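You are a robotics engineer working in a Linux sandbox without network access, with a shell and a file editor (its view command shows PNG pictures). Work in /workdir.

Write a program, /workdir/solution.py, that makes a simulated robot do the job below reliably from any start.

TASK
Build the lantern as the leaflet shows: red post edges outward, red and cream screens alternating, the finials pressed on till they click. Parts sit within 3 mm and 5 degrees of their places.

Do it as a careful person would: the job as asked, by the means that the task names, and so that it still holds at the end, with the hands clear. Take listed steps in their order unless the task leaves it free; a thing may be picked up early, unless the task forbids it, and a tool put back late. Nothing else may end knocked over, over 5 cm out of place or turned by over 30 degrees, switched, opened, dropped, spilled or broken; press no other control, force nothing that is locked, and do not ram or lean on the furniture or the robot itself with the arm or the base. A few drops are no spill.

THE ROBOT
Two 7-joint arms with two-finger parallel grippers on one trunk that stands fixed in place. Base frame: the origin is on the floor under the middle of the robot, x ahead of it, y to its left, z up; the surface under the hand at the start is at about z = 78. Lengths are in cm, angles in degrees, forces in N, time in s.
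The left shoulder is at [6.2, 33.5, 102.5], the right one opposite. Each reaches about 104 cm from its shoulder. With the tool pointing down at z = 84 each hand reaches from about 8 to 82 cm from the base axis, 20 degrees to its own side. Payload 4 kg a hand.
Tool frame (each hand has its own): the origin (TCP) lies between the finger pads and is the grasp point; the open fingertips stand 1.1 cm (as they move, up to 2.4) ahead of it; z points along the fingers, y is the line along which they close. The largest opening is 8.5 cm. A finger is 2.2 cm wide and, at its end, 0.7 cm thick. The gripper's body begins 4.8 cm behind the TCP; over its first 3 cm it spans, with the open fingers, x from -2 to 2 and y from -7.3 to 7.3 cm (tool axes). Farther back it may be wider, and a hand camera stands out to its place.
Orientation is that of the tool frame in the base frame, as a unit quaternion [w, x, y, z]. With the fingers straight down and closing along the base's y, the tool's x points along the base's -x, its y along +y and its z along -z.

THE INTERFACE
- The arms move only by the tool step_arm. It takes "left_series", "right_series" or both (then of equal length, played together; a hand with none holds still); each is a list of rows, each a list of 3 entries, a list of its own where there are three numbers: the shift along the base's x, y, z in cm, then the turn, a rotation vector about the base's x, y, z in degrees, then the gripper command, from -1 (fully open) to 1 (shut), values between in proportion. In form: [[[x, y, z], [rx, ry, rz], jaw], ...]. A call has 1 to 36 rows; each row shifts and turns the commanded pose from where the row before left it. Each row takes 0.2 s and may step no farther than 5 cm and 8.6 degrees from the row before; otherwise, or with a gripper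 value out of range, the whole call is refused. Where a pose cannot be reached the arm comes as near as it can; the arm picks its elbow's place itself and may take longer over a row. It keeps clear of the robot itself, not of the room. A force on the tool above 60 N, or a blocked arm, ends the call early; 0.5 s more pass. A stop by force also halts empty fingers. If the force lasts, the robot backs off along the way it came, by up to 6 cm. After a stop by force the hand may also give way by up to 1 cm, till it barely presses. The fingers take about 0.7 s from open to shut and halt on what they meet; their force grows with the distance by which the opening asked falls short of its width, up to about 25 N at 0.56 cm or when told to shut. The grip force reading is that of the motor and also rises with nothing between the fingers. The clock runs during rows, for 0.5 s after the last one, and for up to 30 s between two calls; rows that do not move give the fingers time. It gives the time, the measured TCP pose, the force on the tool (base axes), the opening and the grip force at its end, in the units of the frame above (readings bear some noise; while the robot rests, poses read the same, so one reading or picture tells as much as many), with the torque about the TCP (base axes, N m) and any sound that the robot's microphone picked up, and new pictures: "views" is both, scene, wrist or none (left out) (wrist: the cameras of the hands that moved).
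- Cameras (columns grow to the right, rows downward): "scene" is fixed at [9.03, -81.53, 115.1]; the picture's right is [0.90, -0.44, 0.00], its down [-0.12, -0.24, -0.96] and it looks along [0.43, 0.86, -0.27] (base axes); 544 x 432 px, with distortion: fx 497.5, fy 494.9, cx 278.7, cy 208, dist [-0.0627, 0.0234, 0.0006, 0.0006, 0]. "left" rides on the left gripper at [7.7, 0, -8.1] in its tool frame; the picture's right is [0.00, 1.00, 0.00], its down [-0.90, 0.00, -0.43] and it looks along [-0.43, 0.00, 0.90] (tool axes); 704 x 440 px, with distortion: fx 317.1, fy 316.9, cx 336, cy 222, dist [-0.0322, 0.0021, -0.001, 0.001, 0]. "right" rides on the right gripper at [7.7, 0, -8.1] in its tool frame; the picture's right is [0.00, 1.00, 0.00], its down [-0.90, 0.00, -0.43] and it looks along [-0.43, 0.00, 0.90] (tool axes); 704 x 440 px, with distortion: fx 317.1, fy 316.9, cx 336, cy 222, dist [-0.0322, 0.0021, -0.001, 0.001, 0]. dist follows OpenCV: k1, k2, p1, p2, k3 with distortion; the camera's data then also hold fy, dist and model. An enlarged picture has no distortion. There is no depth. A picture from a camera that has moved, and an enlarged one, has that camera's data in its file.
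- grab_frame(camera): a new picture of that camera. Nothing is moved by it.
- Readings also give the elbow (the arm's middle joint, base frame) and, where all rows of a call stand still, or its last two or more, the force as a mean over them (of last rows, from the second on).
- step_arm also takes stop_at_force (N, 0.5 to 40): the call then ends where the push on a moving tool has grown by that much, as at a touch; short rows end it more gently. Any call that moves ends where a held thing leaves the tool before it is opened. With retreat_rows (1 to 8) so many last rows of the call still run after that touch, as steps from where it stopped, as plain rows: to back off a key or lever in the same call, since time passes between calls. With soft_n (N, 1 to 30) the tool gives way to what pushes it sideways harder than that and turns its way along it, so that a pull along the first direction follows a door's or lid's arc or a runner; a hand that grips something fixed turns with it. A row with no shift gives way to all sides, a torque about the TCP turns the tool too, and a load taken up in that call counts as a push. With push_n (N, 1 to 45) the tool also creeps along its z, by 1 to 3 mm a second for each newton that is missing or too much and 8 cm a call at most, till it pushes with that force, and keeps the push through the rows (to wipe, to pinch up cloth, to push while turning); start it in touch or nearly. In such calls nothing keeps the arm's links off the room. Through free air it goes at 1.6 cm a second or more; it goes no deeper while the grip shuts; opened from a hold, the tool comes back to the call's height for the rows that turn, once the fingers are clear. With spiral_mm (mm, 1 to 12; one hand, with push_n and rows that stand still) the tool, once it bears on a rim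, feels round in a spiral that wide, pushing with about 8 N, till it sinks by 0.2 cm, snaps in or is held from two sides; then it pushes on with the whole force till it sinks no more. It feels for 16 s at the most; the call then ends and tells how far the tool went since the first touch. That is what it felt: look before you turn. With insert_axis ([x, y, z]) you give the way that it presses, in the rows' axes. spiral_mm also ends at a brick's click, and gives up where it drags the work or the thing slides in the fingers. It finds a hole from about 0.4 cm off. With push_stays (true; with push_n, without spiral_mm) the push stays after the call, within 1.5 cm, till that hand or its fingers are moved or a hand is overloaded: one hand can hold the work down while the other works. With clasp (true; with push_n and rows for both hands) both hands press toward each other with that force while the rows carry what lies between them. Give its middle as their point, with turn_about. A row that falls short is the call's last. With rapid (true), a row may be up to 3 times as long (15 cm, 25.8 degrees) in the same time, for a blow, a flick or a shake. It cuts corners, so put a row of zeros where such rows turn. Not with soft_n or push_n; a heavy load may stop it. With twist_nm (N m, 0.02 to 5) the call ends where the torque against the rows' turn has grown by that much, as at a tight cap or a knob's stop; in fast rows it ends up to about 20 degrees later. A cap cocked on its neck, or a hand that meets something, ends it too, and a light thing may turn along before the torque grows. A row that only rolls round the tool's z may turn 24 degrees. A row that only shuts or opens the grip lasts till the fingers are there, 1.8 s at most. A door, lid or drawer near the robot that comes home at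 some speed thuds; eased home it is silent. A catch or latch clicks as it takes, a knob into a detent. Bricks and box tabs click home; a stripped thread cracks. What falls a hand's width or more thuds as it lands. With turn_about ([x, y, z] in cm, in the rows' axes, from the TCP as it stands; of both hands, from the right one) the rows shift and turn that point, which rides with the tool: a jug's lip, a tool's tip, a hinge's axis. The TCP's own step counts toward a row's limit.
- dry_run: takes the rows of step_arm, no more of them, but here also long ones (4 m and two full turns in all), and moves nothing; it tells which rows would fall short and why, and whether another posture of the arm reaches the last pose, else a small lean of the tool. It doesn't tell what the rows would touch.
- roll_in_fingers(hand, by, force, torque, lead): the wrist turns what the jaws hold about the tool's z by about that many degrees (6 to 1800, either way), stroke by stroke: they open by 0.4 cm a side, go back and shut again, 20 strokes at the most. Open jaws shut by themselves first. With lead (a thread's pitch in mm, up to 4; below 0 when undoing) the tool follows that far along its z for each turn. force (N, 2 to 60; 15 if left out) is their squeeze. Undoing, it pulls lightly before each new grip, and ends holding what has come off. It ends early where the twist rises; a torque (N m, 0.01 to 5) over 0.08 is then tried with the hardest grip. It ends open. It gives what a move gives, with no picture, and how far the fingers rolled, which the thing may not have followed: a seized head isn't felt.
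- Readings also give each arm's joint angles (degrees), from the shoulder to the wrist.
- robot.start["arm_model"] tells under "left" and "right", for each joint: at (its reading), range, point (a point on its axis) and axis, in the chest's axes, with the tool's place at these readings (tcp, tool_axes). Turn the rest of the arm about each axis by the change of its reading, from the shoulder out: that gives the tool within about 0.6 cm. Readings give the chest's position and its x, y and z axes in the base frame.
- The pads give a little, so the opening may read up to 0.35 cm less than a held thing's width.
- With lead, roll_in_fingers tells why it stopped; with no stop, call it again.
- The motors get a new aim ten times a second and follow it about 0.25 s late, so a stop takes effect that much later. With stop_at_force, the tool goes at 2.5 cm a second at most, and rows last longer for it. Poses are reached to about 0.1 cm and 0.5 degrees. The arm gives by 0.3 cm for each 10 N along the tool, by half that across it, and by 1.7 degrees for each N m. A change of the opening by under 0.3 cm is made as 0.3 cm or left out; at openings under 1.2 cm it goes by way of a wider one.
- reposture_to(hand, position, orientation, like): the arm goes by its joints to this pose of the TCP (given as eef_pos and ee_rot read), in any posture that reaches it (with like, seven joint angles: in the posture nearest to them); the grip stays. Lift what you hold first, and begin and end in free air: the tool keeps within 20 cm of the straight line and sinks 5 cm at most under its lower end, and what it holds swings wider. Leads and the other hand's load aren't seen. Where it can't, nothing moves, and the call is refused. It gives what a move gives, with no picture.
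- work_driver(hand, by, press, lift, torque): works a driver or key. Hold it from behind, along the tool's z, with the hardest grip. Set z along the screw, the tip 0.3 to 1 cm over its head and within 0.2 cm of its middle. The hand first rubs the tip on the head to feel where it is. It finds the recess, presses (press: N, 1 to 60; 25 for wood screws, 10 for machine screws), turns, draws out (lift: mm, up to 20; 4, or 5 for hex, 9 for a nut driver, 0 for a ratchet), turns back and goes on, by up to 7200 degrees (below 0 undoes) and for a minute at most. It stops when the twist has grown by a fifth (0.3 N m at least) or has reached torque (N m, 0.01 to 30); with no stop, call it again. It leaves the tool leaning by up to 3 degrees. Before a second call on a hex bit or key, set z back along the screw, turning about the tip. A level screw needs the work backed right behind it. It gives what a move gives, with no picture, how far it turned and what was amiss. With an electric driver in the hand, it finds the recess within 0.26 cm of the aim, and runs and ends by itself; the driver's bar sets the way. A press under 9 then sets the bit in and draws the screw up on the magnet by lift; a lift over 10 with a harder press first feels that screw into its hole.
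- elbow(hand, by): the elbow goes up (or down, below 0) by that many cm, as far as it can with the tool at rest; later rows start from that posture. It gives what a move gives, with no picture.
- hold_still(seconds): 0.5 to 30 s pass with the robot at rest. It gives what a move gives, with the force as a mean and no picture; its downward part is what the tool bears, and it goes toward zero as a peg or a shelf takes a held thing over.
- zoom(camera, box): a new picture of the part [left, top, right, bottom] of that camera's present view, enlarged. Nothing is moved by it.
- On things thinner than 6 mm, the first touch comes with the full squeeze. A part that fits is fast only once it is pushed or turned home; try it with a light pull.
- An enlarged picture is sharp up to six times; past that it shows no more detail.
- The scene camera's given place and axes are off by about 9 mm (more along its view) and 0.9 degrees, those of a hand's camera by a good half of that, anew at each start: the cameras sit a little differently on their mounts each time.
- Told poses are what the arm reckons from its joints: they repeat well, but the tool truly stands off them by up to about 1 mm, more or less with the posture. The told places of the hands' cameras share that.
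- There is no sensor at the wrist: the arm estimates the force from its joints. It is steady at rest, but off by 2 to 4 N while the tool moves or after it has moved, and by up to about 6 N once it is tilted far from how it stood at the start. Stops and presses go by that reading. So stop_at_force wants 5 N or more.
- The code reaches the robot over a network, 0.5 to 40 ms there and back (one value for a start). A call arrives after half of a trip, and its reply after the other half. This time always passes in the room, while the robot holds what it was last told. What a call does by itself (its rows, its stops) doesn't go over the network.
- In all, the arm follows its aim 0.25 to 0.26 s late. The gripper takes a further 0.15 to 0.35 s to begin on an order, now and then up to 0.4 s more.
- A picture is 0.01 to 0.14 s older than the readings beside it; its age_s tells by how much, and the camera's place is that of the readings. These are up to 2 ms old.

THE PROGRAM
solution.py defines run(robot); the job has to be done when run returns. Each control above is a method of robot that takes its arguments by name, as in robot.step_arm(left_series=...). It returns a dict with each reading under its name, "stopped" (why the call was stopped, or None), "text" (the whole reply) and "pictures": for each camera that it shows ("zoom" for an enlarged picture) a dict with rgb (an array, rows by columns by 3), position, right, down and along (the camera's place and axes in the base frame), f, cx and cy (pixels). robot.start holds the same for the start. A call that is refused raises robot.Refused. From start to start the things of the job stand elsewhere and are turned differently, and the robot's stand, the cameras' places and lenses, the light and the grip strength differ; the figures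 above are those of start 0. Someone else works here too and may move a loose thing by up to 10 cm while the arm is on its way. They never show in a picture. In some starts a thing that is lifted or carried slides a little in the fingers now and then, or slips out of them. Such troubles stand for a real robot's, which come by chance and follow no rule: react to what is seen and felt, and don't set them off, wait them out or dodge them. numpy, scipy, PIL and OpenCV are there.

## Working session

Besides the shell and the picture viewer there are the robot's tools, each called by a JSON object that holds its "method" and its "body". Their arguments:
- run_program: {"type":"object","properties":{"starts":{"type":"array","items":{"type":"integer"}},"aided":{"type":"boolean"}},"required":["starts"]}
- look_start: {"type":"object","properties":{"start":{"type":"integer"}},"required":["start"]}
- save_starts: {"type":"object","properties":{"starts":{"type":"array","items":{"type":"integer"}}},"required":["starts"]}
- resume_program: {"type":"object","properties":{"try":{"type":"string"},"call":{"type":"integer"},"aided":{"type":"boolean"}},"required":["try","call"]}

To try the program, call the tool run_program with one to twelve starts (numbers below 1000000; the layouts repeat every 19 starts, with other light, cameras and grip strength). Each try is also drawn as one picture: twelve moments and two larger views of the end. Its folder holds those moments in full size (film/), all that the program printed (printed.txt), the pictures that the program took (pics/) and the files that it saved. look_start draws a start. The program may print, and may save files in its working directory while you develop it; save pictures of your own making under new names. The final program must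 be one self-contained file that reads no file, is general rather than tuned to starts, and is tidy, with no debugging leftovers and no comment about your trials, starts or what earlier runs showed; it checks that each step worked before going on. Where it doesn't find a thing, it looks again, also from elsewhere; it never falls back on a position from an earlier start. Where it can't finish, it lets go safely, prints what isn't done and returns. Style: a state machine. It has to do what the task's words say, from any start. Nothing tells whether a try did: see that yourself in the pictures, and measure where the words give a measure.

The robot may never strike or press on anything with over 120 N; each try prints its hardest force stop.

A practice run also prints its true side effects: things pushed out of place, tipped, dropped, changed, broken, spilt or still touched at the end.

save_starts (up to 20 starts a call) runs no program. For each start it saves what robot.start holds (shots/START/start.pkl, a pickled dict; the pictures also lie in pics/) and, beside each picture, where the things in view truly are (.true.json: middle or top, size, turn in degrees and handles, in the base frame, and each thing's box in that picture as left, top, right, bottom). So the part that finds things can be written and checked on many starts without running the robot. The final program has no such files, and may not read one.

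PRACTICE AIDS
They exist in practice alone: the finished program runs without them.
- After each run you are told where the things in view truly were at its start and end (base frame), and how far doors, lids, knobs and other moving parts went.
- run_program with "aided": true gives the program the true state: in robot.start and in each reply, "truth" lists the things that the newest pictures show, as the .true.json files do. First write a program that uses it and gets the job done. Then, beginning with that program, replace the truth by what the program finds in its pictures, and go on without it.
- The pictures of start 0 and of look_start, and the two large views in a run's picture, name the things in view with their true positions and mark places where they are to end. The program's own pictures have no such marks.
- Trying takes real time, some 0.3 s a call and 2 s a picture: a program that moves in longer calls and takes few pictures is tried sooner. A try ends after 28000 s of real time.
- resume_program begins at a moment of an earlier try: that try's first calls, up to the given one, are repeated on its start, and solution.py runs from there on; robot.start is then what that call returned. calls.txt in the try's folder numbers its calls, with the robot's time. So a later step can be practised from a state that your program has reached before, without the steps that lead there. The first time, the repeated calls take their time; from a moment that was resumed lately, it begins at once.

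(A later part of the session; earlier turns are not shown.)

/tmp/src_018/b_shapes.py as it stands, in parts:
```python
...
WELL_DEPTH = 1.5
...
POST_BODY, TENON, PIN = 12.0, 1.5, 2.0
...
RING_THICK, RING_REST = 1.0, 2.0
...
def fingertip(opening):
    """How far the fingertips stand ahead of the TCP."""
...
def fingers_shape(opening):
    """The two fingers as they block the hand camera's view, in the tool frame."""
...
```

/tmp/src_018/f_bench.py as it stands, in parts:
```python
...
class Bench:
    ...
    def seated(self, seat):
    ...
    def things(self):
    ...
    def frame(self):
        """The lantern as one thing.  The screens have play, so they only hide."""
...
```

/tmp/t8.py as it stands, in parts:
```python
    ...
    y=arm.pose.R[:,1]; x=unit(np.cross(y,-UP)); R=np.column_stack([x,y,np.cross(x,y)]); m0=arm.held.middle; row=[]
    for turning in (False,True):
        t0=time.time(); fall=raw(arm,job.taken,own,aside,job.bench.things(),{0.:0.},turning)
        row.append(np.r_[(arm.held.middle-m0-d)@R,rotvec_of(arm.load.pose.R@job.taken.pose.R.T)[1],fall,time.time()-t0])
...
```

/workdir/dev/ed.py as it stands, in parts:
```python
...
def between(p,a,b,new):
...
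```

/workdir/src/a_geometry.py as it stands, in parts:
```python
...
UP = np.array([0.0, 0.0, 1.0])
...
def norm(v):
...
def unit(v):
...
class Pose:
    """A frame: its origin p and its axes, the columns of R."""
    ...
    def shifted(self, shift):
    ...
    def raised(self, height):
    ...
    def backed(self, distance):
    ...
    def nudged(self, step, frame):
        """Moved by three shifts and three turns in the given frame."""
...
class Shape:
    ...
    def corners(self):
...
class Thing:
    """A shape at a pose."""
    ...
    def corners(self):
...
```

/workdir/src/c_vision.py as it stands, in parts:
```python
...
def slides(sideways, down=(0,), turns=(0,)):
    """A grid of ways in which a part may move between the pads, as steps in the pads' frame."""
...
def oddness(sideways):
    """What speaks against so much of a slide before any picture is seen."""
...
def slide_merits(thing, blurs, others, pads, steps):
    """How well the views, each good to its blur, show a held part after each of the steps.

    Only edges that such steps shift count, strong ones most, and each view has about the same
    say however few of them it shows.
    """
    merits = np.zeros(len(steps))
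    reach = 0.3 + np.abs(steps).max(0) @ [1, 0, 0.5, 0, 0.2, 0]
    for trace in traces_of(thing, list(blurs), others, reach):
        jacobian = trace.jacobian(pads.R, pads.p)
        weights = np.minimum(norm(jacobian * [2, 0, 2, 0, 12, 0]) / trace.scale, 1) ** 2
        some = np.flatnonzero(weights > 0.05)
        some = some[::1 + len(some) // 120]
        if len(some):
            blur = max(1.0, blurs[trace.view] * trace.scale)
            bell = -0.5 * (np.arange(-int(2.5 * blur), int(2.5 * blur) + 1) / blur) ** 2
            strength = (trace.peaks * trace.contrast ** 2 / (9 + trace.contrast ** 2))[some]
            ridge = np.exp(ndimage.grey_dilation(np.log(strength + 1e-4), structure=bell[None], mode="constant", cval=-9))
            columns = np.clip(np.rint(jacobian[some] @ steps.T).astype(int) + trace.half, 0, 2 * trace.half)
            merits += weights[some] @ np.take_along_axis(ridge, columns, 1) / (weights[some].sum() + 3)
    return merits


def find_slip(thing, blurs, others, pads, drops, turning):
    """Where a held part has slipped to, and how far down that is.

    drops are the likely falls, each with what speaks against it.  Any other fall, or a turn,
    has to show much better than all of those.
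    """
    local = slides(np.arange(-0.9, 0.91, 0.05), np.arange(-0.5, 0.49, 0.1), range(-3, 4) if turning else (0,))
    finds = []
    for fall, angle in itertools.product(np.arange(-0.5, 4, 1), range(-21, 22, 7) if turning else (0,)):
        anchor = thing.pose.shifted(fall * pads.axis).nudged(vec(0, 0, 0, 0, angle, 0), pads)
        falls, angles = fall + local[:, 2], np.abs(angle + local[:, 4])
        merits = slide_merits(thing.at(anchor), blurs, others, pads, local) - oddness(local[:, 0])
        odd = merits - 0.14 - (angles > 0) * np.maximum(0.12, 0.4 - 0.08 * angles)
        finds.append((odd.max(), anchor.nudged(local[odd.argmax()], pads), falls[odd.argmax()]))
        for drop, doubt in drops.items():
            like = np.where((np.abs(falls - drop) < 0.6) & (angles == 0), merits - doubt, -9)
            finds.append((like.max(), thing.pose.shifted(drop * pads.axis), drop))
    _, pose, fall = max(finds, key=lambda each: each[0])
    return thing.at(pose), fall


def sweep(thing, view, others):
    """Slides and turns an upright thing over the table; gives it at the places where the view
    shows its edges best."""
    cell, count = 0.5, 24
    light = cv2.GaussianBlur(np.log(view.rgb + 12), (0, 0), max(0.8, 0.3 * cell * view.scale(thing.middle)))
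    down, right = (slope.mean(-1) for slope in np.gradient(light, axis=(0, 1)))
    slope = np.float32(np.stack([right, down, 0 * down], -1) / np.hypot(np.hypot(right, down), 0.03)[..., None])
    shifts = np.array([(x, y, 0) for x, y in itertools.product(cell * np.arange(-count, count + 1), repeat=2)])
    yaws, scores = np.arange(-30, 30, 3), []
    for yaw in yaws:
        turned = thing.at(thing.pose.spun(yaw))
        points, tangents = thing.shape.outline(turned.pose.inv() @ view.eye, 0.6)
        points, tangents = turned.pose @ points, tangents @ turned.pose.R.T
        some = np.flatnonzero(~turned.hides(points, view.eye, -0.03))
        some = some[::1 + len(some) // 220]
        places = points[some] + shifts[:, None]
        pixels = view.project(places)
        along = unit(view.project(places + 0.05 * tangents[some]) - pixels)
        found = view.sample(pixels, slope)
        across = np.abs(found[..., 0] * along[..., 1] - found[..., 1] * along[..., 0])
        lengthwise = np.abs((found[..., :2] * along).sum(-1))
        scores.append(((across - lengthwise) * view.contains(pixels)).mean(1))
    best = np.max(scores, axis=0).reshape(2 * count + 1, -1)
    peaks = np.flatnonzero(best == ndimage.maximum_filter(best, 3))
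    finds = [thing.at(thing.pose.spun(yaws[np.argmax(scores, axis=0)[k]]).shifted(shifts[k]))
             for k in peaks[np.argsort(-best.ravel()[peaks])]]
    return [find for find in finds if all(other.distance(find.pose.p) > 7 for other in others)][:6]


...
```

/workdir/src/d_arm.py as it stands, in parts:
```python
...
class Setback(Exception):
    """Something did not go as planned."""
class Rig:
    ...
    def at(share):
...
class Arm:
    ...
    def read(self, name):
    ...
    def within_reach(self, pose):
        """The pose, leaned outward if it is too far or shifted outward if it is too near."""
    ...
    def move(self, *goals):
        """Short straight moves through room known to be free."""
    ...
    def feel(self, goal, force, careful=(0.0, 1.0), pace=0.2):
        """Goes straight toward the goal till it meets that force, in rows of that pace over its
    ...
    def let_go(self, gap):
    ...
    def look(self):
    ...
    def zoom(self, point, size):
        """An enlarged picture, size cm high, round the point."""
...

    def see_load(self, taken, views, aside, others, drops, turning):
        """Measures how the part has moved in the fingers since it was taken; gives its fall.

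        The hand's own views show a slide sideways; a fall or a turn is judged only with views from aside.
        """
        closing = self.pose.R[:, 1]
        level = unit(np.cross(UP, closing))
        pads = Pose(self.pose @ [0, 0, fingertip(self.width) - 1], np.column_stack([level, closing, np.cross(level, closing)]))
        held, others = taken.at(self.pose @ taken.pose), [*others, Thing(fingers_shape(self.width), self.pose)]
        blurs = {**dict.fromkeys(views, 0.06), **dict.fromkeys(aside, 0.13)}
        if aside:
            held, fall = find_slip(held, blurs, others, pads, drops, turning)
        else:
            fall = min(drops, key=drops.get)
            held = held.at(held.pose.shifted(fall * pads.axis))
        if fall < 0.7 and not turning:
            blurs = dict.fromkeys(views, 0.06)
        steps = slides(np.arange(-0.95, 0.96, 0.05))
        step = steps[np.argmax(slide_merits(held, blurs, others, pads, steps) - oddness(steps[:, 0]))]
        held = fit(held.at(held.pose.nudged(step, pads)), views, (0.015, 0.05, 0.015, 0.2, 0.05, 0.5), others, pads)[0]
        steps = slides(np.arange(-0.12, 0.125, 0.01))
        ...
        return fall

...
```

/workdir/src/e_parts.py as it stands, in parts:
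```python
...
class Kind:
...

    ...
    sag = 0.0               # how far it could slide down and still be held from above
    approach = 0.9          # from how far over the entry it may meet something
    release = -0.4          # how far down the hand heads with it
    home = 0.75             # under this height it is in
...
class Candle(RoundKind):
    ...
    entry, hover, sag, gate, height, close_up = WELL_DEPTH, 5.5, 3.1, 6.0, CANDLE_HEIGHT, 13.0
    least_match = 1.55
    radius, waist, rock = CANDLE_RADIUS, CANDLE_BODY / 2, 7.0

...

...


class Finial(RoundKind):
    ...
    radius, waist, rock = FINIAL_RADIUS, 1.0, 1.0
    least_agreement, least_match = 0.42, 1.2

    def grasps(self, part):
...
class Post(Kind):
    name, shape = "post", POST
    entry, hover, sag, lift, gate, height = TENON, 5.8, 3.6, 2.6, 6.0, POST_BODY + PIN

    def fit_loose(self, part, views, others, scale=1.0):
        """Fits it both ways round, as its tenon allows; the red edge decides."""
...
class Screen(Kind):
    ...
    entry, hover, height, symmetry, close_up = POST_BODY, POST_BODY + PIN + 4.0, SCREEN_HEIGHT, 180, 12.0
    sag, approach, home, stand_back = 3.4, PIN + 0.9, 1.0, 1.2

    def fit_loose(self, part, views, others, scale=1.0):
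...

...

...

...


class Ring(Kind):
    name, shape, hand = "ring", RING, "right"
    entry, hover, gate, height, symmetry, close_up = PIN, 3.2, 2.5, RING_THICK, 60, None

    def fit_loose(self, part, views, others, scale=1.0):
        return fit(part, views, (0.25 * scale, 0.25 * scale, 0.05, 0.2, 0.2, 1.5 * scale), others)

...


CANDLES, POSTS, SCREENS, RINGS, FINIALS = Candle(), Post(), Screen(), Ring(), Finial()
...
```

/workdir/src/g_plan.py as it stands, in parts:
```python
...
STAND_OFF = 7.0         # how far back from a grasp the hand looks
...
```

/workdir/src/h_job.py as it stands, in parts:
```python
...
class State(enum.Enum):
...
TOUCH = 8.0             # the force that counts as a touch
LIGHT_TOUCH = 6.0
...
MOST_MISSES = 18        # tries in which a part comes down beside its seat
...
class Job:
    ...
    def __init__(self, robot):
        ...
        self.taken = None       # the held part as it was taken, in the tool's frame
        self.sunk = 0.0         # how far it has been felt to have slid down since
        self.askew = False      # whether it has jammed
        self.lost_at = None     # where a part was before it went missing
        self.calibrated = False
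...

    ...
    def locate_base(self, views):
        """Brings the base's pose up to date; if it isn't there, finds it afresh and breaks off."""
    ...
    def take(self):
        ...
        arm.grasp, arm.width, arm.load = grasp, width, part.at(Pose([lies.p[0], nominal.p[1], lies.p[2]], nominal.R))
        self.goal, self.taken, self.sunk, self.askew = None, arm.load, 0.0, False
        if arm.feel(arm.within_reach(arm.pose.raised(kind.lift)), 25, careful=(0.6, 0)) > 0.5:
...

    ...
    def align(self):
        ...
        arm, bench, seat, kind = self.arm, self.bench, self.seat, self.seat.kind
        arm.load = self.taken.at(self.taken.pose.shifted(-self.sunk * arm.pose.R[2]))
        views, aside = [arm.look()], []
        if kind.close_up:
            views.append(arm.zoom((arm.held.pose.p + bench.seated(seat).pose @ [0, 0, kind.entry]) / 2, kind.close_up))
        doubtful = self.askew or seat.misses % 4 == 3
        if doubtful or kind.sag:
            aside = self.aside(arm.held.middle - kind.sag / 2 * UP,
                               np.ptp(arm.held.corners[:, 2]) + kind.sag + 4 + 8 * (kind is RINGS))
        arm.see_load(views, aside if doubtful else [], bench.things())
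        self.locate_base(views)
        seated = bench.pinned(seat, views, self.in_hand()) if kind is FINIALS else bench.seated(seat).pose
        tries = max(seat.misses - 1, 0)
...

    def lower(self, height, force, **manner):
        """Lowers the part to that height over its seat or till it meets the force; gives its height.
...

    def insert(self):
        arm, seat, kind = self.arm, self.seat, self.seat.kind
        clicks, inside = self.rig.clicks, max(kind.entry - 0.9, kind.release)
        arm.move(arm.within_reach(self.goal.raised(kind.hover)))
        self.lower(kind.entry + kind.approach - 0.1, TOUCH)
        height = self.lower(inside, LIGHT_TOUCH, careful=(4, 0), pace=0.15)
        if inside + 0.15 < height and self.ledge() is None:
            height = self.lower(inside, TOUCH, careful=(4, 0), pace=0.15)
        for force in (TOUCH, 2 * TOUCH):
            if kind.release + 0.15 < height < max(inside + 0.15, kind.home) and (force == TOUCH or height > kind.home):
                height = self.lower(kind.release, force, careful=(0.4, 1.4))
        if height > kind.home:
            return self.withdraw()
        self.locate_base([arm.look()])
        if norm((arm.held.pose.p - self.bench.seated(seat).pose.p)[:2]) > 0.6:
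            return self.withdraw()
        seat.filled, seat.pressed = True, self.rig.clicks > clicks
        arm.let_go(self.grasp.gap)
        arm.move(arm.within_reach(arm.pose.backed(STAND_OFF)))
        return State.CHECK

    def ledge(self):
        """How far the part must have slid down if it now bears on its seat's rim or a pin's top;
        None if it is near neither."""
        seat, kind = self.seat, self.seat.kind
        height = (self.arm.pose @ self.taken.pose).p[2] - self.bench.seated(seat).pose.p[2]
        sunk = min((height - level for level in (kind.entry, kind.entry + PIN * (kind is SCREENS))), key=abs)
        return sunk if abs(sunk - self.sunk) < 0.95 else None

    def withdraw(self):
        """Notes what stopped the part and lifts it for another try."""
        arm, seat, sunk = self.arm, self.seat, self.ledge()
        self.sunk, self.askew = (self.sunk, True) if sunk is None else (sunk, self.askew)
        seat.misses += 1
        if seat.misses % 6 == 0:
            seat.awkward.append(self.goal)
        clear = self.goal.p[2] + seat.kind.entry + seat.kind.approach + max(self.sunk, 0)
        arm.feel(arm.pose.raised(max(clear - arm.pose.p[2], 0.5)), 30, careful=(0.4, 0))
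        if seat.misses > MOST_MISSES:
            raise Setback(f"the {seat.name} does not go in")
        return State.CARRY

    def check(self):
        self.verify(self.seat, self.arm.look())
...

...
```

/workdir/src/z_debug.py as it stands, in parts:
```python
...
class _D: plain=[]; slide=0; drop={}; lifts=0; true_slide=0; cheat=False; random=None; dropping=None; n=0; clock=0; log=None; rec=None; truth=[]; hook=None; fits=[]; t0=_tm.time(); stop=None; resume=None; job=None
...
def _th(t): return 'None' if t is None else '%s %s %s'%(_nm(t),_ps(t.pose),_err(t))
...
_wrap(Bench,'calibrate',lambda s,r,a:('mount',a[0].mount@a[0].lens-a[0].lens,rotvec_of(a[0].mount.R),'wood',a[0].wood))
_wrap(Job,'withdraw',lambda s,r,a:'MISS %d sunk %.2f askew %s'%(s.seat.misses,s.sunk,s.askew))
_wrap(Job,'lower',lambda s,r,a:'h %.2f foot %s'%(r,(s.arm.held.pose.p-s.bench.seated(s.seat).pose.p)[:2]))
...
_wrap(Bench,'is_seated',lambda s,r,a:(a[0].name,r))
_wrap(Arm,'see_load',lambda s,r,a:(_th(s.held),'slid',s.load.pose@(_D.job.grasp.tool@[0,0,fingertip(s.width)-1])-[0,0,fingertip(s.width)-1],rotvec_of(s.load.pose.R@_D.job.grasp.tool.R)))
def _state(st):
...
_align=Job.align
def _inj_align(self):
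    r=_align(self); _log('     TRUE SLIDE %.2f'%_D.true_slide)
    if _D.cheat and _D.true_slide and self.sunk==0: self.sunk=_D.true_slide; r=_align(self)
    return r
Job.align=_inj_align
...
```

```bash
cd /workdir && cat > /tmp/e1.py <<'EOF'
exec(open('/workdir/dev/ed.py').read())
# vision: no turning
between('c_vision.py','def slides(sideways','def oddness(', '''def slides(sideways, down=(0,)):
    """A grid of ways in which a part may slide between the pads, as steps in the pads' frame."""
    return np.array([(x, 0, z, 0, 0, 0) for x in sideways for z in down], float)


''')
EOF
cat dev/ed.py; cat dev/build.py; cat src/f_bench.py
```

```text
def sub(p,a,b):
    p='/workdir/src/'+p if '/' not in p else p
    s=open(p).read(); assert s.count(a)==1,(p,a[:80],s.count(a)); open(p,'w').write(s.replace(a,b))
def between(p,a,b,new):
    p='/workdir/src/'+p if '/' not in p else p
    s=open(p).read(); assert s.count(a)==1,(p,a[:80],s.count(a)); i=s.index(a); j=s.index(b,i+1) if b else len(s); open(p,'w').write(s[:i]+new+s[j:])
"""build.py [final] | [stop=EXPR] [resume=RUN:CALL]"""
import sys,glob,pickle,base64
src=''.join(open(f).read() for f in sorted(glob.glob('/workdir/src/[a-y]_*.py')))
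if 'final' not in sys.argv:
    src+=open('/workdir/src/z_debug.py').read()
    for a in sys.argv[1:]:
        if a.startswith('stop='): src+='_D.stop=lambda j,st: %s\n'%a[5:]
        if a.startswith('set='): src+=a[4:]+'\n'
        if a.startswith('add='): src+=open(a[4:]).read()
        if a.startswith('resume='):
            d,n=a[7:].split(':'); f=open('/workdir/runs/%s/rec.pkl'%d,'rb'); reading=pickle.load(f); best=None
            while True:
                try: r=pickle.load(f)
                except EOFError: break
                if r[0]=='state':
                    if r[1]<=int(n) and (best is None or r[1]>best[0]): best=(r[1],reading,r[2])
                elif isinstance(r[2],dict) and 'clock' in r[2]: reading=r[2]
            print('resume at call',best[0]); src+='_D.resume=%r\n'%base64.b64encode(pickle.dumps(best))
compile(src,'solution.py','exec'); open('/workdir/solution.py','w').write(src); print(src.count('\n'),'lines')
# ------------------------------------------------------------------ what stands on the table

SOCKETS = [placed(rectangle(-0.55, 0.55, -0.45, 0.45), 60 * k, (SOCKET_RADIUS, 0))[::-1] for k in range(6)]
BASE_LOOPS = [polygon(9.7), polygon(2.12, 12)[::-1], *SOCKETS]
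RING_LOOPS = [polygon(9.8), polygon(5.73, 6, 30)[::-1], *SOCKETS]
BARE_WOOD = {"left": ((-18, -7), (-12, -7), (-15, 1), (-15, 7)), "right": ((-6, -8.5), (-6, 8.5), (8, -8.5), (8, 8.5))}
WORK_AREA = (10, -62), (92, 58)


def ramp(value, zero, one):
    return np.clip((value - zero) / (one - zero), 0, 1)


def tint(rgb, wood):
    """How much lighter, redder and yellower than the trays' wood."""
    ratio = np.log((rgb + 6) / (wood + 6))
    return ratio[..., 1], ratio[..., 0] - ratio[..., 1], ratio[..., 1] - ratio[..., 2]


def patch(centre, radius, height):
    return np.array([[centre[0] + x, centre[1] + y, height]
                     for x, y in itertools.product(np.linspace(-radius, radius, 7), repeat=2)])


def find_flat(shape, loops, height, rise, yaws, views, others=()):
    """A thing whose outline lies at that height, rise over its origin; None if not seen."""
    matches = [Plan(view, height, *WORK_AREA, 0.33, others).match(loops, yaws) for view in views]
    fits = [Fit(Thing(shape, pose.raised(-rise)), views, (0.5, 0.5, 0.3, 0.4, 0.4, 2), others)
            for pose, score in matches if score > 0.25]
    thing, score = best_fit(fits) if fits else (None, 0)
    return thing.at(Pose.flat([*thing.pose.p[:2], height - rise], thing.pose.yaw)) if score > 0.6 else None


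class Bench:
    """The trays, the lantern so far and the loose parts, as last seen."""

    def __init__(self):
        self.trays = {}
        self.base = None
        self.loose = []
        self.steps = leaflet()
        self.fences = []

    @property
    def seats(self):
        return [seat for step in self.steps for seat in step]

    def seated(self, seat):
        return Thing(seat.kind.shape, self.base.pose @ seat.pose, seat.colour)

    def lantern(self):
        return [self.base] + [self.seated(seat) for seat in self.seats if seat.filled] if self.base else []

    def finished(self, place):
        """The trays and the whole lantern, its base at that pose."""
        parts = [Thing(seat.kind.shape, place @ seat.pose) for seat in self.seats if seat.kind is not CANDLES]
        return [*self.trays.values(), Thing(BASE, place), *parts]

    def top(self):
        """How high the lantern stands over its base."""
        return max([0] + [seat.pose.p[2] + seat.kind.height for seat in self.seats if seat.filled])

    def things(self):
        return [*self.trays.values(), *self.lantern(), *self.loose]

    def parts(self, kind, colour=None):
        return [part for part in self.loose if part.shape is kind.shape and part.colour == colour]

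    def lacks(self, kind):
        """How many parts of that kind are still needed and not known."""
        needed = sum(seat.kind is kind and not seat.filled for seat in self.seats)
        return needed - sum(part.shape is kind.shape for part in self.loose)

    def floor_at(self, point):
        """The height of the table, tray or base under the point."""
        heights = [TABLE_Z]
        for thing in [*self.trays.values(), *self.lantern()[:1]]:
            local = thing.pose.inv() @ point
            heights += [thing.pose.p[2] + prism.high for prism in thing.shape.prisms
                        if np.ptp(prism.plan, axis=0).min() > 3 and prism.distance(np.r_[local[:2], prism.low + 0.1]) < 0]
        return max(heights)

    def fence_in(self):
        """Keeps the hands high beside the trays and behind the base, where other things stand."""
        left, right = self.trays["left"].pose, self.trays["right"].pose
        self.fences = [Thing(Shape().solid(rectangle(-25, 40, 21, 60), 0, 11), left),
                       Thing(Shape().solid(rectangle(-20, 40, -60, -13), 0, 8), right)]
        behind = max(self.base.pose.p[0] + 13, (left @ [7.5, -11, 0])[0])
        sides = (right @ [24, 15, 0])[1], (left @ [6.5, -5, 0])[1]
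        stand = Shape()
        for distance, height in ((0, 6), (4, 13), (9, 26)):
            stand.solid(rectangle(behind + distance, behind + 35, *sides), 0, height)
        self.fences.append(Thing(stand, Pose([0, 0, TABLE_Z])))

    def rack(self, kind):
        """The parts of that kind, where their tray would hold them."""
        if kind is POSTS:
            tray, places = "left", [Pose.flat([x, y, RACK_TOP], -90) for x, y in RACK_PLACES]
        else:
            tray, places = "right", [Pose([x, y, BOARD]) for x, y in SLOT_PLACES]
        return [Thing(kind.shape, self.trays[tray].pose @ place) for place in places]

    def is_new(self, part):
        return all(other.shape is not part.shape or norm(other.middle - part.middle) > 1.5
                   for other in self.things())

    def calibrate(self, arm, kind, views):
        """Measures the arm's camera on its tray or the ring, then notes what the tray holds."""
        racked = self.parts(kind)
        if len(views) < 3:
            raise Setback(f"the {arm.side} camera can't be brought round its tray")
        ring = kind is SCREENS and find_flat(RING, RING_LOOPS, TABLE_Z + RING_REST + RING_THICK, RING_THICK,
                                             range(0, 60, 3), views, racked)
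        for _ in range(2):
            target, arm.mount = measure_mount(ring or self.trays[arm.side], views, racked, arm.mount)
            if ring:
                ring = target
                self.loose = [ring] + racked
            self.spot_tray(arm.side, views)
        tray = self.trays[arm.side]
        bare = tray.pose @ np.vstack([patch(place, 2, BOARD) for place in BARE_WOOD[arm.side]])
        arm.wood = np.median(np.vstack([view.colours(bare, self.loose) for view in views]), axis=0)
        self.loose = [part for part in self.loose if part not in racked]
        self.spot_racked(kind, views)

    def spot_tray(self, side, views):
        shape, board = (POST_TRAY, POST_BOARD) if side == "left" else (SCREEN_TRAY, SCREEN_BOARD)
        tray = find_flat(shape, [board], TABLE_Z + BOARD, BOARD, range(-40, 41, 2), views, self.loose)
        if tray:
            self.trays[side] = tray
        return tray is not None

    def spot(self, kind, arm):
        """Notes the loose parts of that kind in the arm's newest picture."""
        if isinstance(kind, RoundKind):
            self.spot_round(kind, arm)
        elif kind is RINGS:
            self.spot_ring(arm.latest)
        else:
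            self.spot_tray(kind.hand, [arm.latest])
            self.spot_racked(kind, [arm.latest])

    def spot_racked(self, kind, views):
        """Notes the posts or screens that stand in their tray."""
        places = [part for part in self.rack(kind) if self.is_new(part)]
        for place in places:
            others = self.things() + [other for other in places if other is not place]
            others = [other for other in others if norm(other.pose.p - place.pose.p) > 1]
            part, score = kind.fit_loose(place, views, others)
            if kind is SCREENS:
                part.colour = kind.colour(part, views, others)
            if score > kind.least_agreement and (part.colour or kind is POSTS):
                self.loose.append(part)

    def spot_ring(self, view):
        others = [thing for thing in self.things() if thing.shape is not SCREEN_TRAY]
        finds = []
        for rest in (RING_REST, BOARD, 0):
            ring = find_flat(RING, RING_LOOPS, TABLE_Z + rest + RING_THICK, RING_THICK, range(0, 60, 3), [view], others)
            if ring:
                finds.append(RINGS.fit_loose(ring, [view], others))
        if finds:
            self.loose.append(max(finds, key=lambda each: each[1])[0])

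    def likeness(self, kind, view, wood, middle, span, fineness):
        """A plan round the middle, and how much each cell of it looks like that kind of part."""
        low, high = np.maximum(middle[:2] - span, WORK_AREA[0]), np.minimum(middle[:2] + span, WORK_AREA[1])
        others = [thing for thing in self.things() if thing.shape not in (POST_TRAY, SCREEN_TRAY)]
        plan = Plan(view, TABLE_Z + BOARD / 2 + kind.radius, low, high, kind.radius / fineness, others)
        if self.base:
            plan.valid &= ~plan.behind(self.base.at(self.base.pose.raised(-0.01)))
        likeness = np.float32(kind.likeness(*tint(plan.rgb, wood)) * plan.valid)
        disc = cv2.getStructuringElement(cv2.MORPH_ELLIPSE, (int(0.7 * fineness) | 1,) * 2)
        return plan, cv2.morphologyEx(likeness, cv2.MORPH_CLOSE, disc)

    def spot_round(self, kind, arm):
        """Notes the candle or the finials in the arm's newest picture: blobs of the right
        colour and size, each then tried in an enlarged picture, standing and lying."""
        view = arm.latest
        plan, likeness = self.likeness(kind, view, arm.wood, view.eye, 30, 6)
        blobs = cv2.GaussianBlur(likeness, (0, 0), 3.5) - cv2.GaussianBlur(likeness, (0, 0), 11)
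        peaks = np.argwhere((blobs == ndimage.maximum_filter(blobs, 9)) & (blobs > 0.2))
        for peak in sorted(peaks, key=lambda at: -blobs[tuple(at)])[:len(self.parts(kind)) + self.lacks(kind) + 3]:
            point = plan.point(*peak)
            known = any(thing.hides(point[None], view.eye, 0.1)[0] for thing in self.parts(kind) + self.fences)
            if self.lacks(kind) > 0 and not known:
                part = self.identify(kind, arm.zoom(point, kind.close_up), arm.wood, point)
                if part and self.is_new(part):
                    self.loose.append(part)

    def identify(self, kind, view, wood, point):
        """The round part that shows on the sight line through the point, or None."""
        plan, likeness = self.likeness(kind, view, wood, point, 4 * kind.radius, 12)
        others, guesses, finds = self.things(), [], []
        floors = (TABLE_Z, TABLE_Z + BOARD, TABLE_Z + RACK_TOP, TABLE_Z + BASE_HEIGHT)
        for floor, direction in itertools.product(floors, (None, *range(0, 360, 15))):
            centre = at_height(view.eye, point, floor + (kind.waist if direction is None else kind.radius))
            if any(abs(self.floor_at(centre + kind.radius * heading(yaw)) - floor) < 0.06 for yaw in range(0, 360, 60)):
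                part, overlap = plan.overlap(kind.resting(centre, direction), likeness, 10)
                centre = part.pose @ [0, 0, kind.waist]
                free = all(other.distance(centre) > 0.6 * kind.radius for other in others if other.shape is POST)
                if free and abs(self.floor_at(centre) - floor) < 0.06:
                    guesses.append((overlap, part))
        while guesses and len(finds) < 4:
            guess = max(guesses, key=lambda each: (not each[1].lying, each[0]))[1]
            guesses = [each for each in guesses if angle_between(each[1].pose.axis, guess.pose.axis) > 40]
            finds.append(self.match_round(kind, guess, view, plan, likeness))
        match, part = max(finds, key=lambda each: each[0], default=(0, None))
        return part if match > kind.least_match else None

    def match_round(self, kind, guess, view, plan, likeness):
        """Fits a round part; gives how well its edges, its colour and its flame bear it out."""
        others = self.things()
        part, score = kind.fit_loose(guess, [view], others, 0.8)
        flame = agreement(Thing(FLAME, part.pose), [view], [*others, part]) if kind is CANDLES else 0
        return score + plan.overlap(part, likeness, 1)[1] + flame / 2, part

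    def confirm(self, part, views, wood):
        """Sees whether a loose part is still there; gives it as it now shows, or forgets it."""
        kind = KIND_OF[part.shape]
        self.loose.remove(part)
        if isinstance(kind, RoundKind):
            plan, likeness = self.likeness(kind, views[-1], wood, part.middle, 4 * kind.radius, 12)
            match, part = self.match_round(kind, part, views[-1], plan, likeness)
            there = match > kind.least_match - 0.1
        else:
            part, score = kind.fit_loose(part, views, self.things())
            there = score > kind.least_agreement
        if there:
            self.loose.append(part)
        return part if there else None

    def frame(self):
        """The lantern as one thing.  The screens have play, so they only hide."""
        shape = Shape().add(BASE, Pose())
        for seat in self.seats:
            if seat.filled:
                shape.add(seat.kind.shape, seat.pose, seat.kind in (POSTS, RINGS, FINIALS))
        return Thing(shape, self.base.pose)

    def set_base(self, pose):
        """Notes the base's pose; of its six like turns, the one nearest to the last."""
        last = self.base.pose.yaw if self.base else 0
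        self.base = Thing(BASE, Pose.flat([*pose.p[:2], TABLE_Z + BASE_HEIGHT], last + wrap(pose.yaw - last, 60)))

    def refit_base(self, views, others=(), least=0.5):
        """Fits the lantern as it stands; tells whether it was about where it was thought to be."""
        frame, others = self.frame(), [*others, *self.loose]
        found, score = fit(frame, views, (0.15, 0.15, 0.04, 0.05, 0.05, 0.8), others)
        if score < 0.62:
            fits = [Fit(frame.at(frame.pose.spun(yaw)), views, (0.5, 0.5, 0.04, 0.05, 0.05, 1.5), others)
                    for yaw in (0, -3, 3)]
            moved, better = best_fit(fits, 2)
            found, score = (moved, better) if better > score + 0.03 else (found, score)
        if score > least:
            self.set_base(found.pose)
        return score > least

    def spot_base(self, view, others=()):
        """Finds the base afresh, with whatever stands on it."""
        others, trays = [*others, *self.loose], list(self.trays.values())
        if self.base:
            fits = [Fit(each, [view], (0.4, 0.4, 0.04, 0.05, 0.05, 1.8), others) for each in sweep(self.frame(), view, trays)]
            found, score = best_fit(fits) if fits else (None, 0)
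            if score > 0.5:
                self.set_base(found.pose)
                return True
        found = find_flat(BASE, BASE_LOOPS, TABLE_Z + BASE_HEIGHT, 0, range(0, 60, 3), [view], others)
        if found and all(tray.distance(found.pose.p) > 7 for tray in trays):
            self.set_base(found.pose)
            return True
        return False

    def pinned(self, seat, views, others):
        """A finial's seat, centred on the pin as it shows."""
        pose = self.seated(seat).pose
        pin, score = fit(Thing(POST_PIN, pose.raised(-POST_BODY - RING_THICK)), views[-1:],
                         (0.07, 0.07, 0.02, 0, 0, 0), [*others, self.seated(self.steps[4][0])])
        return Pose([*pin.pose.p[:2], pose.p[2]], pose.R) if score > 0.5 else pose

    def is_seated(self, seat, views):
        """Whether the part shows in its seat; one that is hidden is taken on trust."""
        part = self.seated(seat)
        others = [thing for thing in self.things() if thing.shape is not part.shape
                  or norm(thing.pose.p - part.pose.p) > 0.1]
        if not traces_of(part, views, others, 0):
            return seat.filled
        found, score = fit(part, views, (0.1, 0.1, 0.15, 0.5, 0.5, 1), others, Pose(part.middle, part.pose.R))
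        return score > 0.4 and norm(found.middle - part.middle) < 0.35
```

```bash
cd /workdir && cat >> /tmp/e1.py <<'EOF'
sub('c_vision.py',"reach = 0.3 + np.abs(steps).max(0) @ [1, 0, 0.5, 0, 0.2, 0]","reach = 0.3 + np.abs(steps).max(0)[:3] @ [1, 0, 0.5]")
sub('c_vision.py',"weights = np.minimum(norm(jacobian * [2, 0, 2, 0, 12, 0]) / trace.scale, 1) ** 2","weights = np.minimum(norm(jacobian * [2, 0, 2, 0, 12, 0]) / trace.scale, 1) ** 2")
between('c_vision.py','def find_slip(','def sweep(','''def find_slip(thing, blurs, others, pads, falls, deepest):
    """Where a held part has slid to, and how far down that is.

    falls are the likely ones, each with what speaks against it.  Any other fall has to show
    much better than all of those.
    """
    local = slides(np.arange(-0.9, 0.91, 0.05), np.arange(-0.5, 0.49, 0.1))
    finds = []
    for middle in np.arange(-0.5, deepest + 0.6):
        anchor, down = thing.pose.shifted(middle * pads.axis), middle + local[:, 2]
        merits = slide_merits(thing.at(anchor), blurs, others, pads, local) - oddness(local[:, 0])
        finds.append((merits.max() - 0.14, anchor.nudged(local[merits.argmax()], pads), down[merits.argmax()]))
        for fall, doubt in falls.items():
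            like = np.where(np.abs(down - fall) < 0.6, merits - doubt, -9)
            finds.append((like.max(), thing.pose.shifted(fall * pads.axis), fall))
    _, pose, fall = max(finds, key=lambda each: each[0])
    return thing.at(pose), fall


''')
between('d_arm.py','    def see_load(','        steps = slides(np.arange(-0.95','''    def see_load(self, taken, views, aside, others, falls):
        """Measures how the part has slid in the fingers since it was taken; gives its fall.

        The hand's own views show a slide sideways; a fall is judged only with views from aside.
        """
        closing = self.pose.R[:, 1]
        level = unit(np.cross(UP, closing))
        pads = Pose(self.pose @ [0, 0, fingertip(self.width) - 1], np.column_stack([level, closing, np.cross(level, closing)]))
        held, others = taken.at(self.pose @ taken.pose), [*others, Thing(fingers_shape(self.width), self.pose)]
        blurs = {**dict.fromkeys(views, 0.06), **dict.fromkeys(aside, 0.13)}
        if aside:
            held, fall = find_slip(held, blurs, others, pads, falls, self.grasp.sag)
        else:
            fall = min(falls, key=falls.get)
            held = held.at(held.pose.shifted(fall * pads.axis))
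        if fall < 0.7:
            blurs = dict.fromkeys(views, 0.06)
''')
sub('e_parts.py','''    approach = 0.9          # from how far over the entry it may meet something
''','''    ledges = ()             # where it can come to rest other than in its seat
    approach = 0.9          # from how far over the entry it may meet something
''')
sub('e_parts.py',"    least_match = 1.55\n","    ledges, least_match = (WELL_DEPTH,), 1.55\n")
sub('e_parts.py',"    least_agreement, least_match = 0.42, 1.2\n","    ledges, least_agreement, least_match = (entry,), 0.42, 1.2\n")
sub('e_parts.py',"TENON, 5.8, 3.6, 2.6, 6.0, POST_BODY + PIN\n","TENON, 5.8, 3.6, 2.6, 6.0, POST_BODY + PIN\n    ledges = (TENON,)\n")
sub('e_parts.py',"    sag, approach, home, stand_back = 3.4, PIN + 0.9, 1.0, 1.2\n","    sag, ledges, approach, home, stand_back = 3.4, (POST_BODY, POST_BODY + PIN), PIN + 0.9, 1.0, 1.2\n")
sub('e_parts.py',"PIN, 3.2, 2.5, RING_THICK, 60, None\n","PIN, 3.2, 2.5, RING_THICK, 60, None\n    ledges = (PIN,)\n")
sub('h_job.py','''        self.sunk = 0.0         # how far it has been felt to have slid down since
        self.askew = False      # whether it has jammed
''','''        self.sunk = 0.0         # how far it has slid down since
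        self.falls = {}         # how far it may have, each with what speaks against it
''')
sub('h_job.py',"self.goal, self.taken, self.sunk, self.askew = None, arm.load, 0.0, False","self.goal, self.taken, self.sunk, self.falls = None, arm.load, 0.0, {0.0: 0.0}")
between('h_job.py',"        arm.load = self.taken.at(self.taken.pose.shifted(-self.sunk","        self.locate_base(views)\n        seated = bench.pinned",'''        views, aside = [arm.look()], []
        if kind.close_up:
            views.append(arm.zoom((arm.held.pose.p + bench.seated(seat).pose @ [0, 0, kind.entry]) / 2, kind.close_up))
        if kind.sag or seat.misses % 4 == 3:
            taken = self.taken.at(arm.pose @ self.taken.pose)
            aside = self.aside(taken.middle - kind.sag / 2 * UP,
                               np.ptp(taken.corners[:, 2]) + kind.sag + 4 + 8 * (kind is RINGS))
        self.sunk = arm.see_load(self.taken, views, aside, bench.things(), self.falls)
''')
between('h_job.py',"    def insert(self):","    def check(self):",'''    def insert(self):
        """Feels the part into its seat, lightly past the entry and firmly to the bottom."""
        arm, seat, kind = self.arm, self.seat, self.seat.kind
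        clicks, inside = self.rig.clicks, max(kind.entry - 0.9, kind.release)
        arm.move(arm.within_reach(self.goal.raised(kind.hover)))
        over = kind.entry + kind.approach - 0.1
        if self.lower(over, TOUCH) > over + 0.3:
            return self.withdraw()
        height = self.lower(inside, LIGHT_TOUCH, careful=(4, 0), pace=0.15)
        if inside + 0.15 < height and all(abs(height - ledge) > 0.95 for ledge in kind.ledges):
            height = self.lower(inside, TOUCH, careful=(4, 0), pace=0.15)
        spare = max(self.sunk, 0)
        for force in (TOUCH, 2 * TOUCH):
            if kind.release + 0.15 < height < max(inside + 0.15, kind.home) and (force == TOUCH or height > kind.home):
                height = self.lower(kind.release - spare, force, careful=(0.4, 1.4 + spare))
        if not -0.7 < height < kind.home:
            return self.withdraw()
        self.locate_base([arm.look()])
        if norm((arm.held.pose.p - self.bench.seated(seat).pose.p)[:2]) > 0.6:
            return self.withdraw()
        seat.filled, seat.pressed = True, self.rig.clicks > clicks
        arm.let_go(self.grasp.gap)
        arm.move(arm.within_reach(arm.pose.backed(STAND_OFF)))
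        return State.CHECK

    def withdraw(self):
        """Notes what the stop tells of the part's place in the fingers, and lifts it for another try."""
        arm, seat, kind = self.arm, self.seat, self.seat.kind
        height = (arm.pose @ self.taken.pose).p[2] - self.bench.seated(seat).pose.p[2]
        falls = [height - level for level in kind.ledges + (0,) * bool(kind.sag)]
        falls = [fall for fall in falls if -0.95 < fall < kind.sag + 0.95]
        self.falls = {fall: 0.1 * min(abs(fall - self.sunk), 1) for fall in falls or [self.sunk]}
        seat.misses += 1
        if seat.misses % 6 == 0:
            seat.awkward.append(self.goal)
        clear = kind.entry + kind.approach + max(0, *self.falls)
        arm.feel(arm.pose.raised(max(clear - height, 0.5)), 30, careful=(0.4, 0))
        if seat.misses > MOST_MISSES:
            raise Setback(f"the {seat.name} does not go in")
        return State.CARRY

''')
sub('z_debug.py',"'MISS %d sunk %.2f askew %s'%(s.seat.misses,s.sunk,s.askew)","'MISS %d sunk %.2f falls %s'%(s.seat.misses,s.sunk,{round(k,2):round(v,2) for k,v in s.falls.items()})")
sub('z_debug.py',"lambda s,r,a:(_th(s.held),'slid',","lambda s,r,a:(_th(s.held),'fall %.2f'%r,'slid',")
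sub('z_debug.py',"    if _D.cheat and _D.true_slide and self.sunk==0: self.sunk=_D.true_slide; r=_align(self)\n","")
EOF
python3 /tmp/e1.py && sed -i 's/for turning in (False,True):/for turning in (False,):/; s/,{0.:0.},turning)/,{0.:0.})/' /tmp/t8.py && grep -n "def oddness" -B6 src/c_vision.py && cat dev/vl.py | head -20
```

```text
192-
193-def slides(sideways, down=(0,)):
194-    """A grid of ways in which a part may slide between the pads, as steps in the pads' frame."""
195-    return np.array([(x, 0, z, 0, 0, 0) for x in sideways for z in down], float)
196-
197-
198:def oddness(sideways):
# offline helpers
import sys,glob,pickle,json,re,numpy as np
from PIL import Image,ImageDraw
for f in sorted(glob.glob('/workdir/src/[a-y]_*.py')): exec(compile(open(f).read(),f,'exec'))
np.set_printoptions(precision=3,suppress=True,linewidth=170)
def qpose(r,h):
    q=r[h+'_ee_rot']; return Pose(r[h+'_eef_pos'],Rotation.from_quat([q[1],q[2],q[3],q[0]]).as_matrix())
def lv(d,n,h=None,mount=None):
    p=pickle.load(open('/workdir/runs/%s/%s.pkl'%(d,n),'rb')); r=p['r']
    if h is None: h=min(('left','right'),key=lambda k:norm(np.array(r[k+'_eef_pos'])-p['position']))
    v=View(p,qpose(r,h),r[h+'_opening'],vec(7.7,0,-8.1),mount or Pose()); v.r=r; return v
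def draw(v,things,others=(),k=1,crop=None,gamma=.7):
    im=(255*(v.rgb/255)**gamma).astype('uint8'); im=cv2.resize(im,None,fx=k,fy=k,interpolation=cv2.INTER_CUBIC)
    for t in things:
        tr=Trace(t,v,[o for o in others if o is not t],0)
        if len(tr.points):
            off,trust=tr.nearest(max(1,.04*tr.scale))
            for p,o,w in zip(tr.pixels,off,trust):
                good=abs(o)<1.3*max(1,.04*tr.scale) and w>.4
                cv2.circle(im,tuple(np.rint(((p+.5)*k-.5)*16).astype(int).tolist()),14,(0,255,255) if good else (255,0,255),-1,cv2.LINE_AA,4)
```

```bash
cd /workdir && (python3 /tmp/t8.py 0 & python3 /tmp/t8.py 1; wait) && python3 /tmp/t9.py | awk '{print}' | tail -62 | cut -c1-100 | awk 'NR%3==0 || NR>58' && cat src/g_plan.py && cat dev/sm.py
```

```text
25_109_candle          true u 0.35 d 0.86 t 0 |  eu-0.26 ed-0.86 r -0.0
25_136_candle          true u 0.30 d 0.96 t 1 |  eu-0.20 ed-0.96 r  0.0
11_187_post            true u 0.09 d 2.32 t 0 |  eu-0.07 ed-0.02 r  0.0
12_083_post            true u 0.04 d 1.90 t 1 |  eu-0.08 ed 0.10 r -0.0
17_255_post            true u 0.06 d 1.93 t 0 |  eu-0.00 ed-0.13 r -0.0
21_082_post            true u 0.20 d 2.34 t 0 |  eu-0.15 ed-0.04 r  0.0
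23_083_post            true u-0.04 d 1.60 t 1 |  eu 0.11 ed-0.10 r  0.0
23_163_post            true u 0.11 d 2.29 t 0 |  eu 0.01 ed-0.08 r  0.0
24_181_post            true u 0.06 d 3.12 t 0 |  eu-0.03 ed-0.12 r  0.0
12_246_screen          true u-0.03 d 2.44 t 0 |  eu 0.12 ed-0.54 r  0.0
20_302_screen          true u-0.02 d 1.98 t 0 |  eu-0.03 ed-0.08 r -0.0
21_332_screen          true u 0.17 d 2.23 t 0 |  eu 0.08 ed-0.03 r -0.0
21_362_screen          true u 2.73 d 0.94 t32 |  eu-2.83 ed-0.94 r -0.0
23_350_screen          true u 0.01 d 2.68 t 0 |  eu-0.03 ed 0.01 r  0.0
post 32  [-0.17 -0.14 -0.09  0.03  0.24] [0.5]
# ------------------------------------------------------------------------- choosing poses

STAND_OFF = 7.0         # how far back from a grasp the hand looks
BARRED = 100.0          # the cost of what cannot be done
LAY_PLACES = [(x, y) for x in (-18, -14.5, -11) for y in (-8.3, -5.2, 14.5)] + [(-14.5, 1), (-14.5, 6), (-6, 15)]


def effort(arm, *series):
    """For each index, the cost of the hardest of the series' poses."""
    strain = np.max([arm.strain(poses) for poses in series], axis=0)
    return strain ** 2 + BARRED * (strain > 1)


def crowding(gaps, least, ample):
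    return 2 * ramp(gaps, ample, least) + BARRED * (gaps < least)


def vantage(arm, point, distance, obstacles, tilts=(-25, -12), yaws=range(0, 360, 20)):
    """An easy pose from which the camera shows the point and what lies round it."""
    poses = [arm.within_reach(arm.facing(point, distance, yaw, tilt)) for yaw in yaws for tilt in tilts]
    costs = effort(arm, poses) + crowding(clearance(arm.balls(), poses, obstacles), 1.0, 3.0)
    around = patch(point, 6, point[2] + 2)
    costs += [arm.pose.angle_to(pose) / 150 + 2 * (1 - arm.sees(pose, around, [])) for pose in poses]
    return poses[costs.argmin()] if costs.min() < BARRED else None


def lookout(arm, place, obstacles):
    """A pose beside the lantern from which the camera sees it nearly from the side."""
    poses = [arm.facing(place + 11 * UP, distance, -yaw * arm.sign, tilt)
             for distance, yaw, tilt in itertools.product((43, 47, 39), (75, 85, 65, 95, 50), (40, 30))]
    costs = effort(arm, poses) + crowding(clearance(arm.balls(OPEN), poses, obstacles), 1.0, 3.0)
    return poses[np.argmin(costs + np.linspace(0, 0.3, len(poses)))]


def taking_cost(arm, part, grasp, obstacles, least=0.06):
    kind, pick = KIND_OF[part.shape], part.pose @ grasp.tool
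    way = [pick] + [arm.within_reach(pick.backed(back)) for back in (1.2, kind.gate, STAND_OFF)]
    cost = grasp.cost + effort(arm, [pick], way[-1:])[0]
    if cost >= BARRED:
        return cost
    closing = np.vstack([hand_balls(grasp.gap), hand_balls(grasp.width)])
    tight = min(clearance(closing, [pick], obstacles)[0], clearance(hand_balls(grasp.gap), way, [*obstacles, part]).min())
    roomy = clearance(hand_balls(grasp.gap), [pose.raised(0.5) for pose in way], obstacles).min()
    hidden = 1 - arm.sees(way[-1], patch(kind.focus(part)[0], 0.6, kind.focus(part)[0][2]), obstacles)
    return cost + BARRED * (tight < least) + 2 * ramp(roomy, 0.6, 0) + 3 * hidden


def placings(arm, kind, goal, load, gap, obstacles):
    """The tool's poses that put a part held in that way at the goal, and their costs."""
    poses = [goal.spun(yaw) @ load.inv() for yaw in range(0, 360, kind.symmetry)]
    low = [pose.raised(max(kind.release, 0)) for pose in poses]
    gaps = np.minimum(*(clearance(hand_balls(gap), each, obstacles)
                        for each in (low, [pose.backed(kind.gate) for pose in low])))
    return poses, effort(arm, poses, [pose.raised(kind.hover - kind.sag) for pose in poses]) + crowding(gaps, 0.05, 0.5)


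def best_take(arm, parts, obstacles, goal=None, detour=6.0):
    """The cost, part and grasp of the easiest take, for setting the part at the goal if one is
    given; detour is the cost of having to lay it down and take it again."""
    options = [(detour if goal and not grasp.direct else 0, part, grasp)
               for part in parts for grasp in KIND_OF[part.shape].grasps(part)]
    best = (BARRED, None, None)
    for cost, part, grasp in sorted(options, key=lambda option: option[0] + option[2].cost):
        if cost + grasp.cost >= best[0]:
            break
        others = [other for other in obstacles if other is not part]
        cost += taking_cost(arm, part, grasp, others)
        if goal and grasp.direct and cost < best[0]:
            cost += placings(arm, KIND_OF[part.shape], goal, grasp.tool.inv(), grasp.gap, others)[1].min()
        if cost < best[0]:
            best = (cost, part, grasp)
    return best


def lay_place(arm, grasp, was, bench, obstacles, later):
    """Where to put the round part in the hand down, so that it is easy to take among the later obstacles."""
    kind, lying, best = KIND_OF[was.shape], was.lying, (BARRED, None)
    for place, direction in itertools.product(LAY_PLACES, range(0, 360, 45)):
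        centre = bench.trays["left"].pose @ [*place, 0]
        centre[2] = bench.floor_at(centre) + (kind.radius if lying else kind.waist)
        part = kind.resting(centre, direction if lying else None)
        part = part if lying else part.at(part.pose.spun(direction))
        if norm(part.middle - was.middle) < 2 or clearance(part.balls, [Pose(0.5 * UP)], [*obstacles, *later])[0] < 0.4:
            continue
        cost = taking_cost(arm, part, grasp, obstacles)
        if cost < best[0]:
            cost += min(taking_cost(arm, part, each, later) for each in kind.grasps(part) if each.direct)
        if cost < best[0]:
            best = (cost, part)
    return best[1]


def base_place(bench, arms):
    """The nearest pose of the base in which both arms reach all of the lantern."""
    def overreach(point):
        return max(norm((point - arms[side].shoulder)[:2]) - most for side, most in (("left", 58.5), ("right", 55.0)))

    base = bench.base
    if overreach(base.pose.p) <= 0:
        return base.pose
    edge = (bench.trays["left"].pose @ [POST_BOARD[0, 0], POST_BOARD[0, 1], 0])[0]
    poses = [base.pose.shifted(vec(x, y, 0)) for x in np.arange(0, -30, -0.5) for y in np.arange(-10, 10.1, 0.5)]
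    poses = [pose for pose in poses if overreach(pose.p) < -1.2 and pose.p[0] > edge + 2]
    for pose in sorted(poses, key=lambda pose: norm(pose.p - base.pose.p)):
        rims = np.array([each @ BASE.balls[:, :3] for each in [base.pose, *leg(base.pose, pose)]])
        room = np.min([tray.distance(rims).min(1) for tray in bench.trays.values()], axis=0)
        if room.min() >= min(room[0], 1.0):
            return pose
    return base.pose


"""sm.py RUNPREFIX : summary of the logs"""
import sys,glob,re
for d in sorted(glob.glob('/workdir/runs/%s*'%sys.argv[1]),key=lambda d:int(d.split('start')[1])):
    L=open(d+'/log.txt').read().split('\n'); out=[]; st=''; n=0
    for l in L:
        m=re.search(r'#(\d+)',l)
        if m: n=m[1]
        if l.startswith('== '): st=l
        if 'SETBACK' in l: out.append('#%s %s %s: %s'%(n,st.split()[1],' '.join(st.split()[5:7])[:18],l[11:]))
        if 'spiral_mm' in l: out.append('#%s spiral %s %s'%(n,' '.join(st.split()[5:7]),re.search(r'touch: (\[.*?\])',l)[1] if 'touch:' in l else l[-80:]))
        if 'MISS' in l: out.append('#%s %s %s'%(n,' '.join(st.split()[5:7]),l[l.index('MISS'):]))
        if 'Traceback' in l: out.append('CRASH')
        if 'heard' in l and 'snap' not in l: out.append('#%s %s'%(n,re.search(r"heard[^']*",l)[0]))
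        if 'stopped' in l and 'changed by as much' not in l and 'spiral' not in l and 'snap' not in l: out.append('#%s %s'%(n,l[l.index('stopped'):][:110]))
    print(d.split('/')[-1],st); print('\n'.join('    '+o for o in out[:int(sys.argv[2]) if len(sys.argv)>2 else 12]))
```

```bash
cd /workdir && python3 dev/build.py 'set=_D.slide=0.15' 'set=_D.plain=[[45.27,8.02],[45.21,8.38]]' && cp -r src /tmp/src_021
```

```text
2543 lines
```

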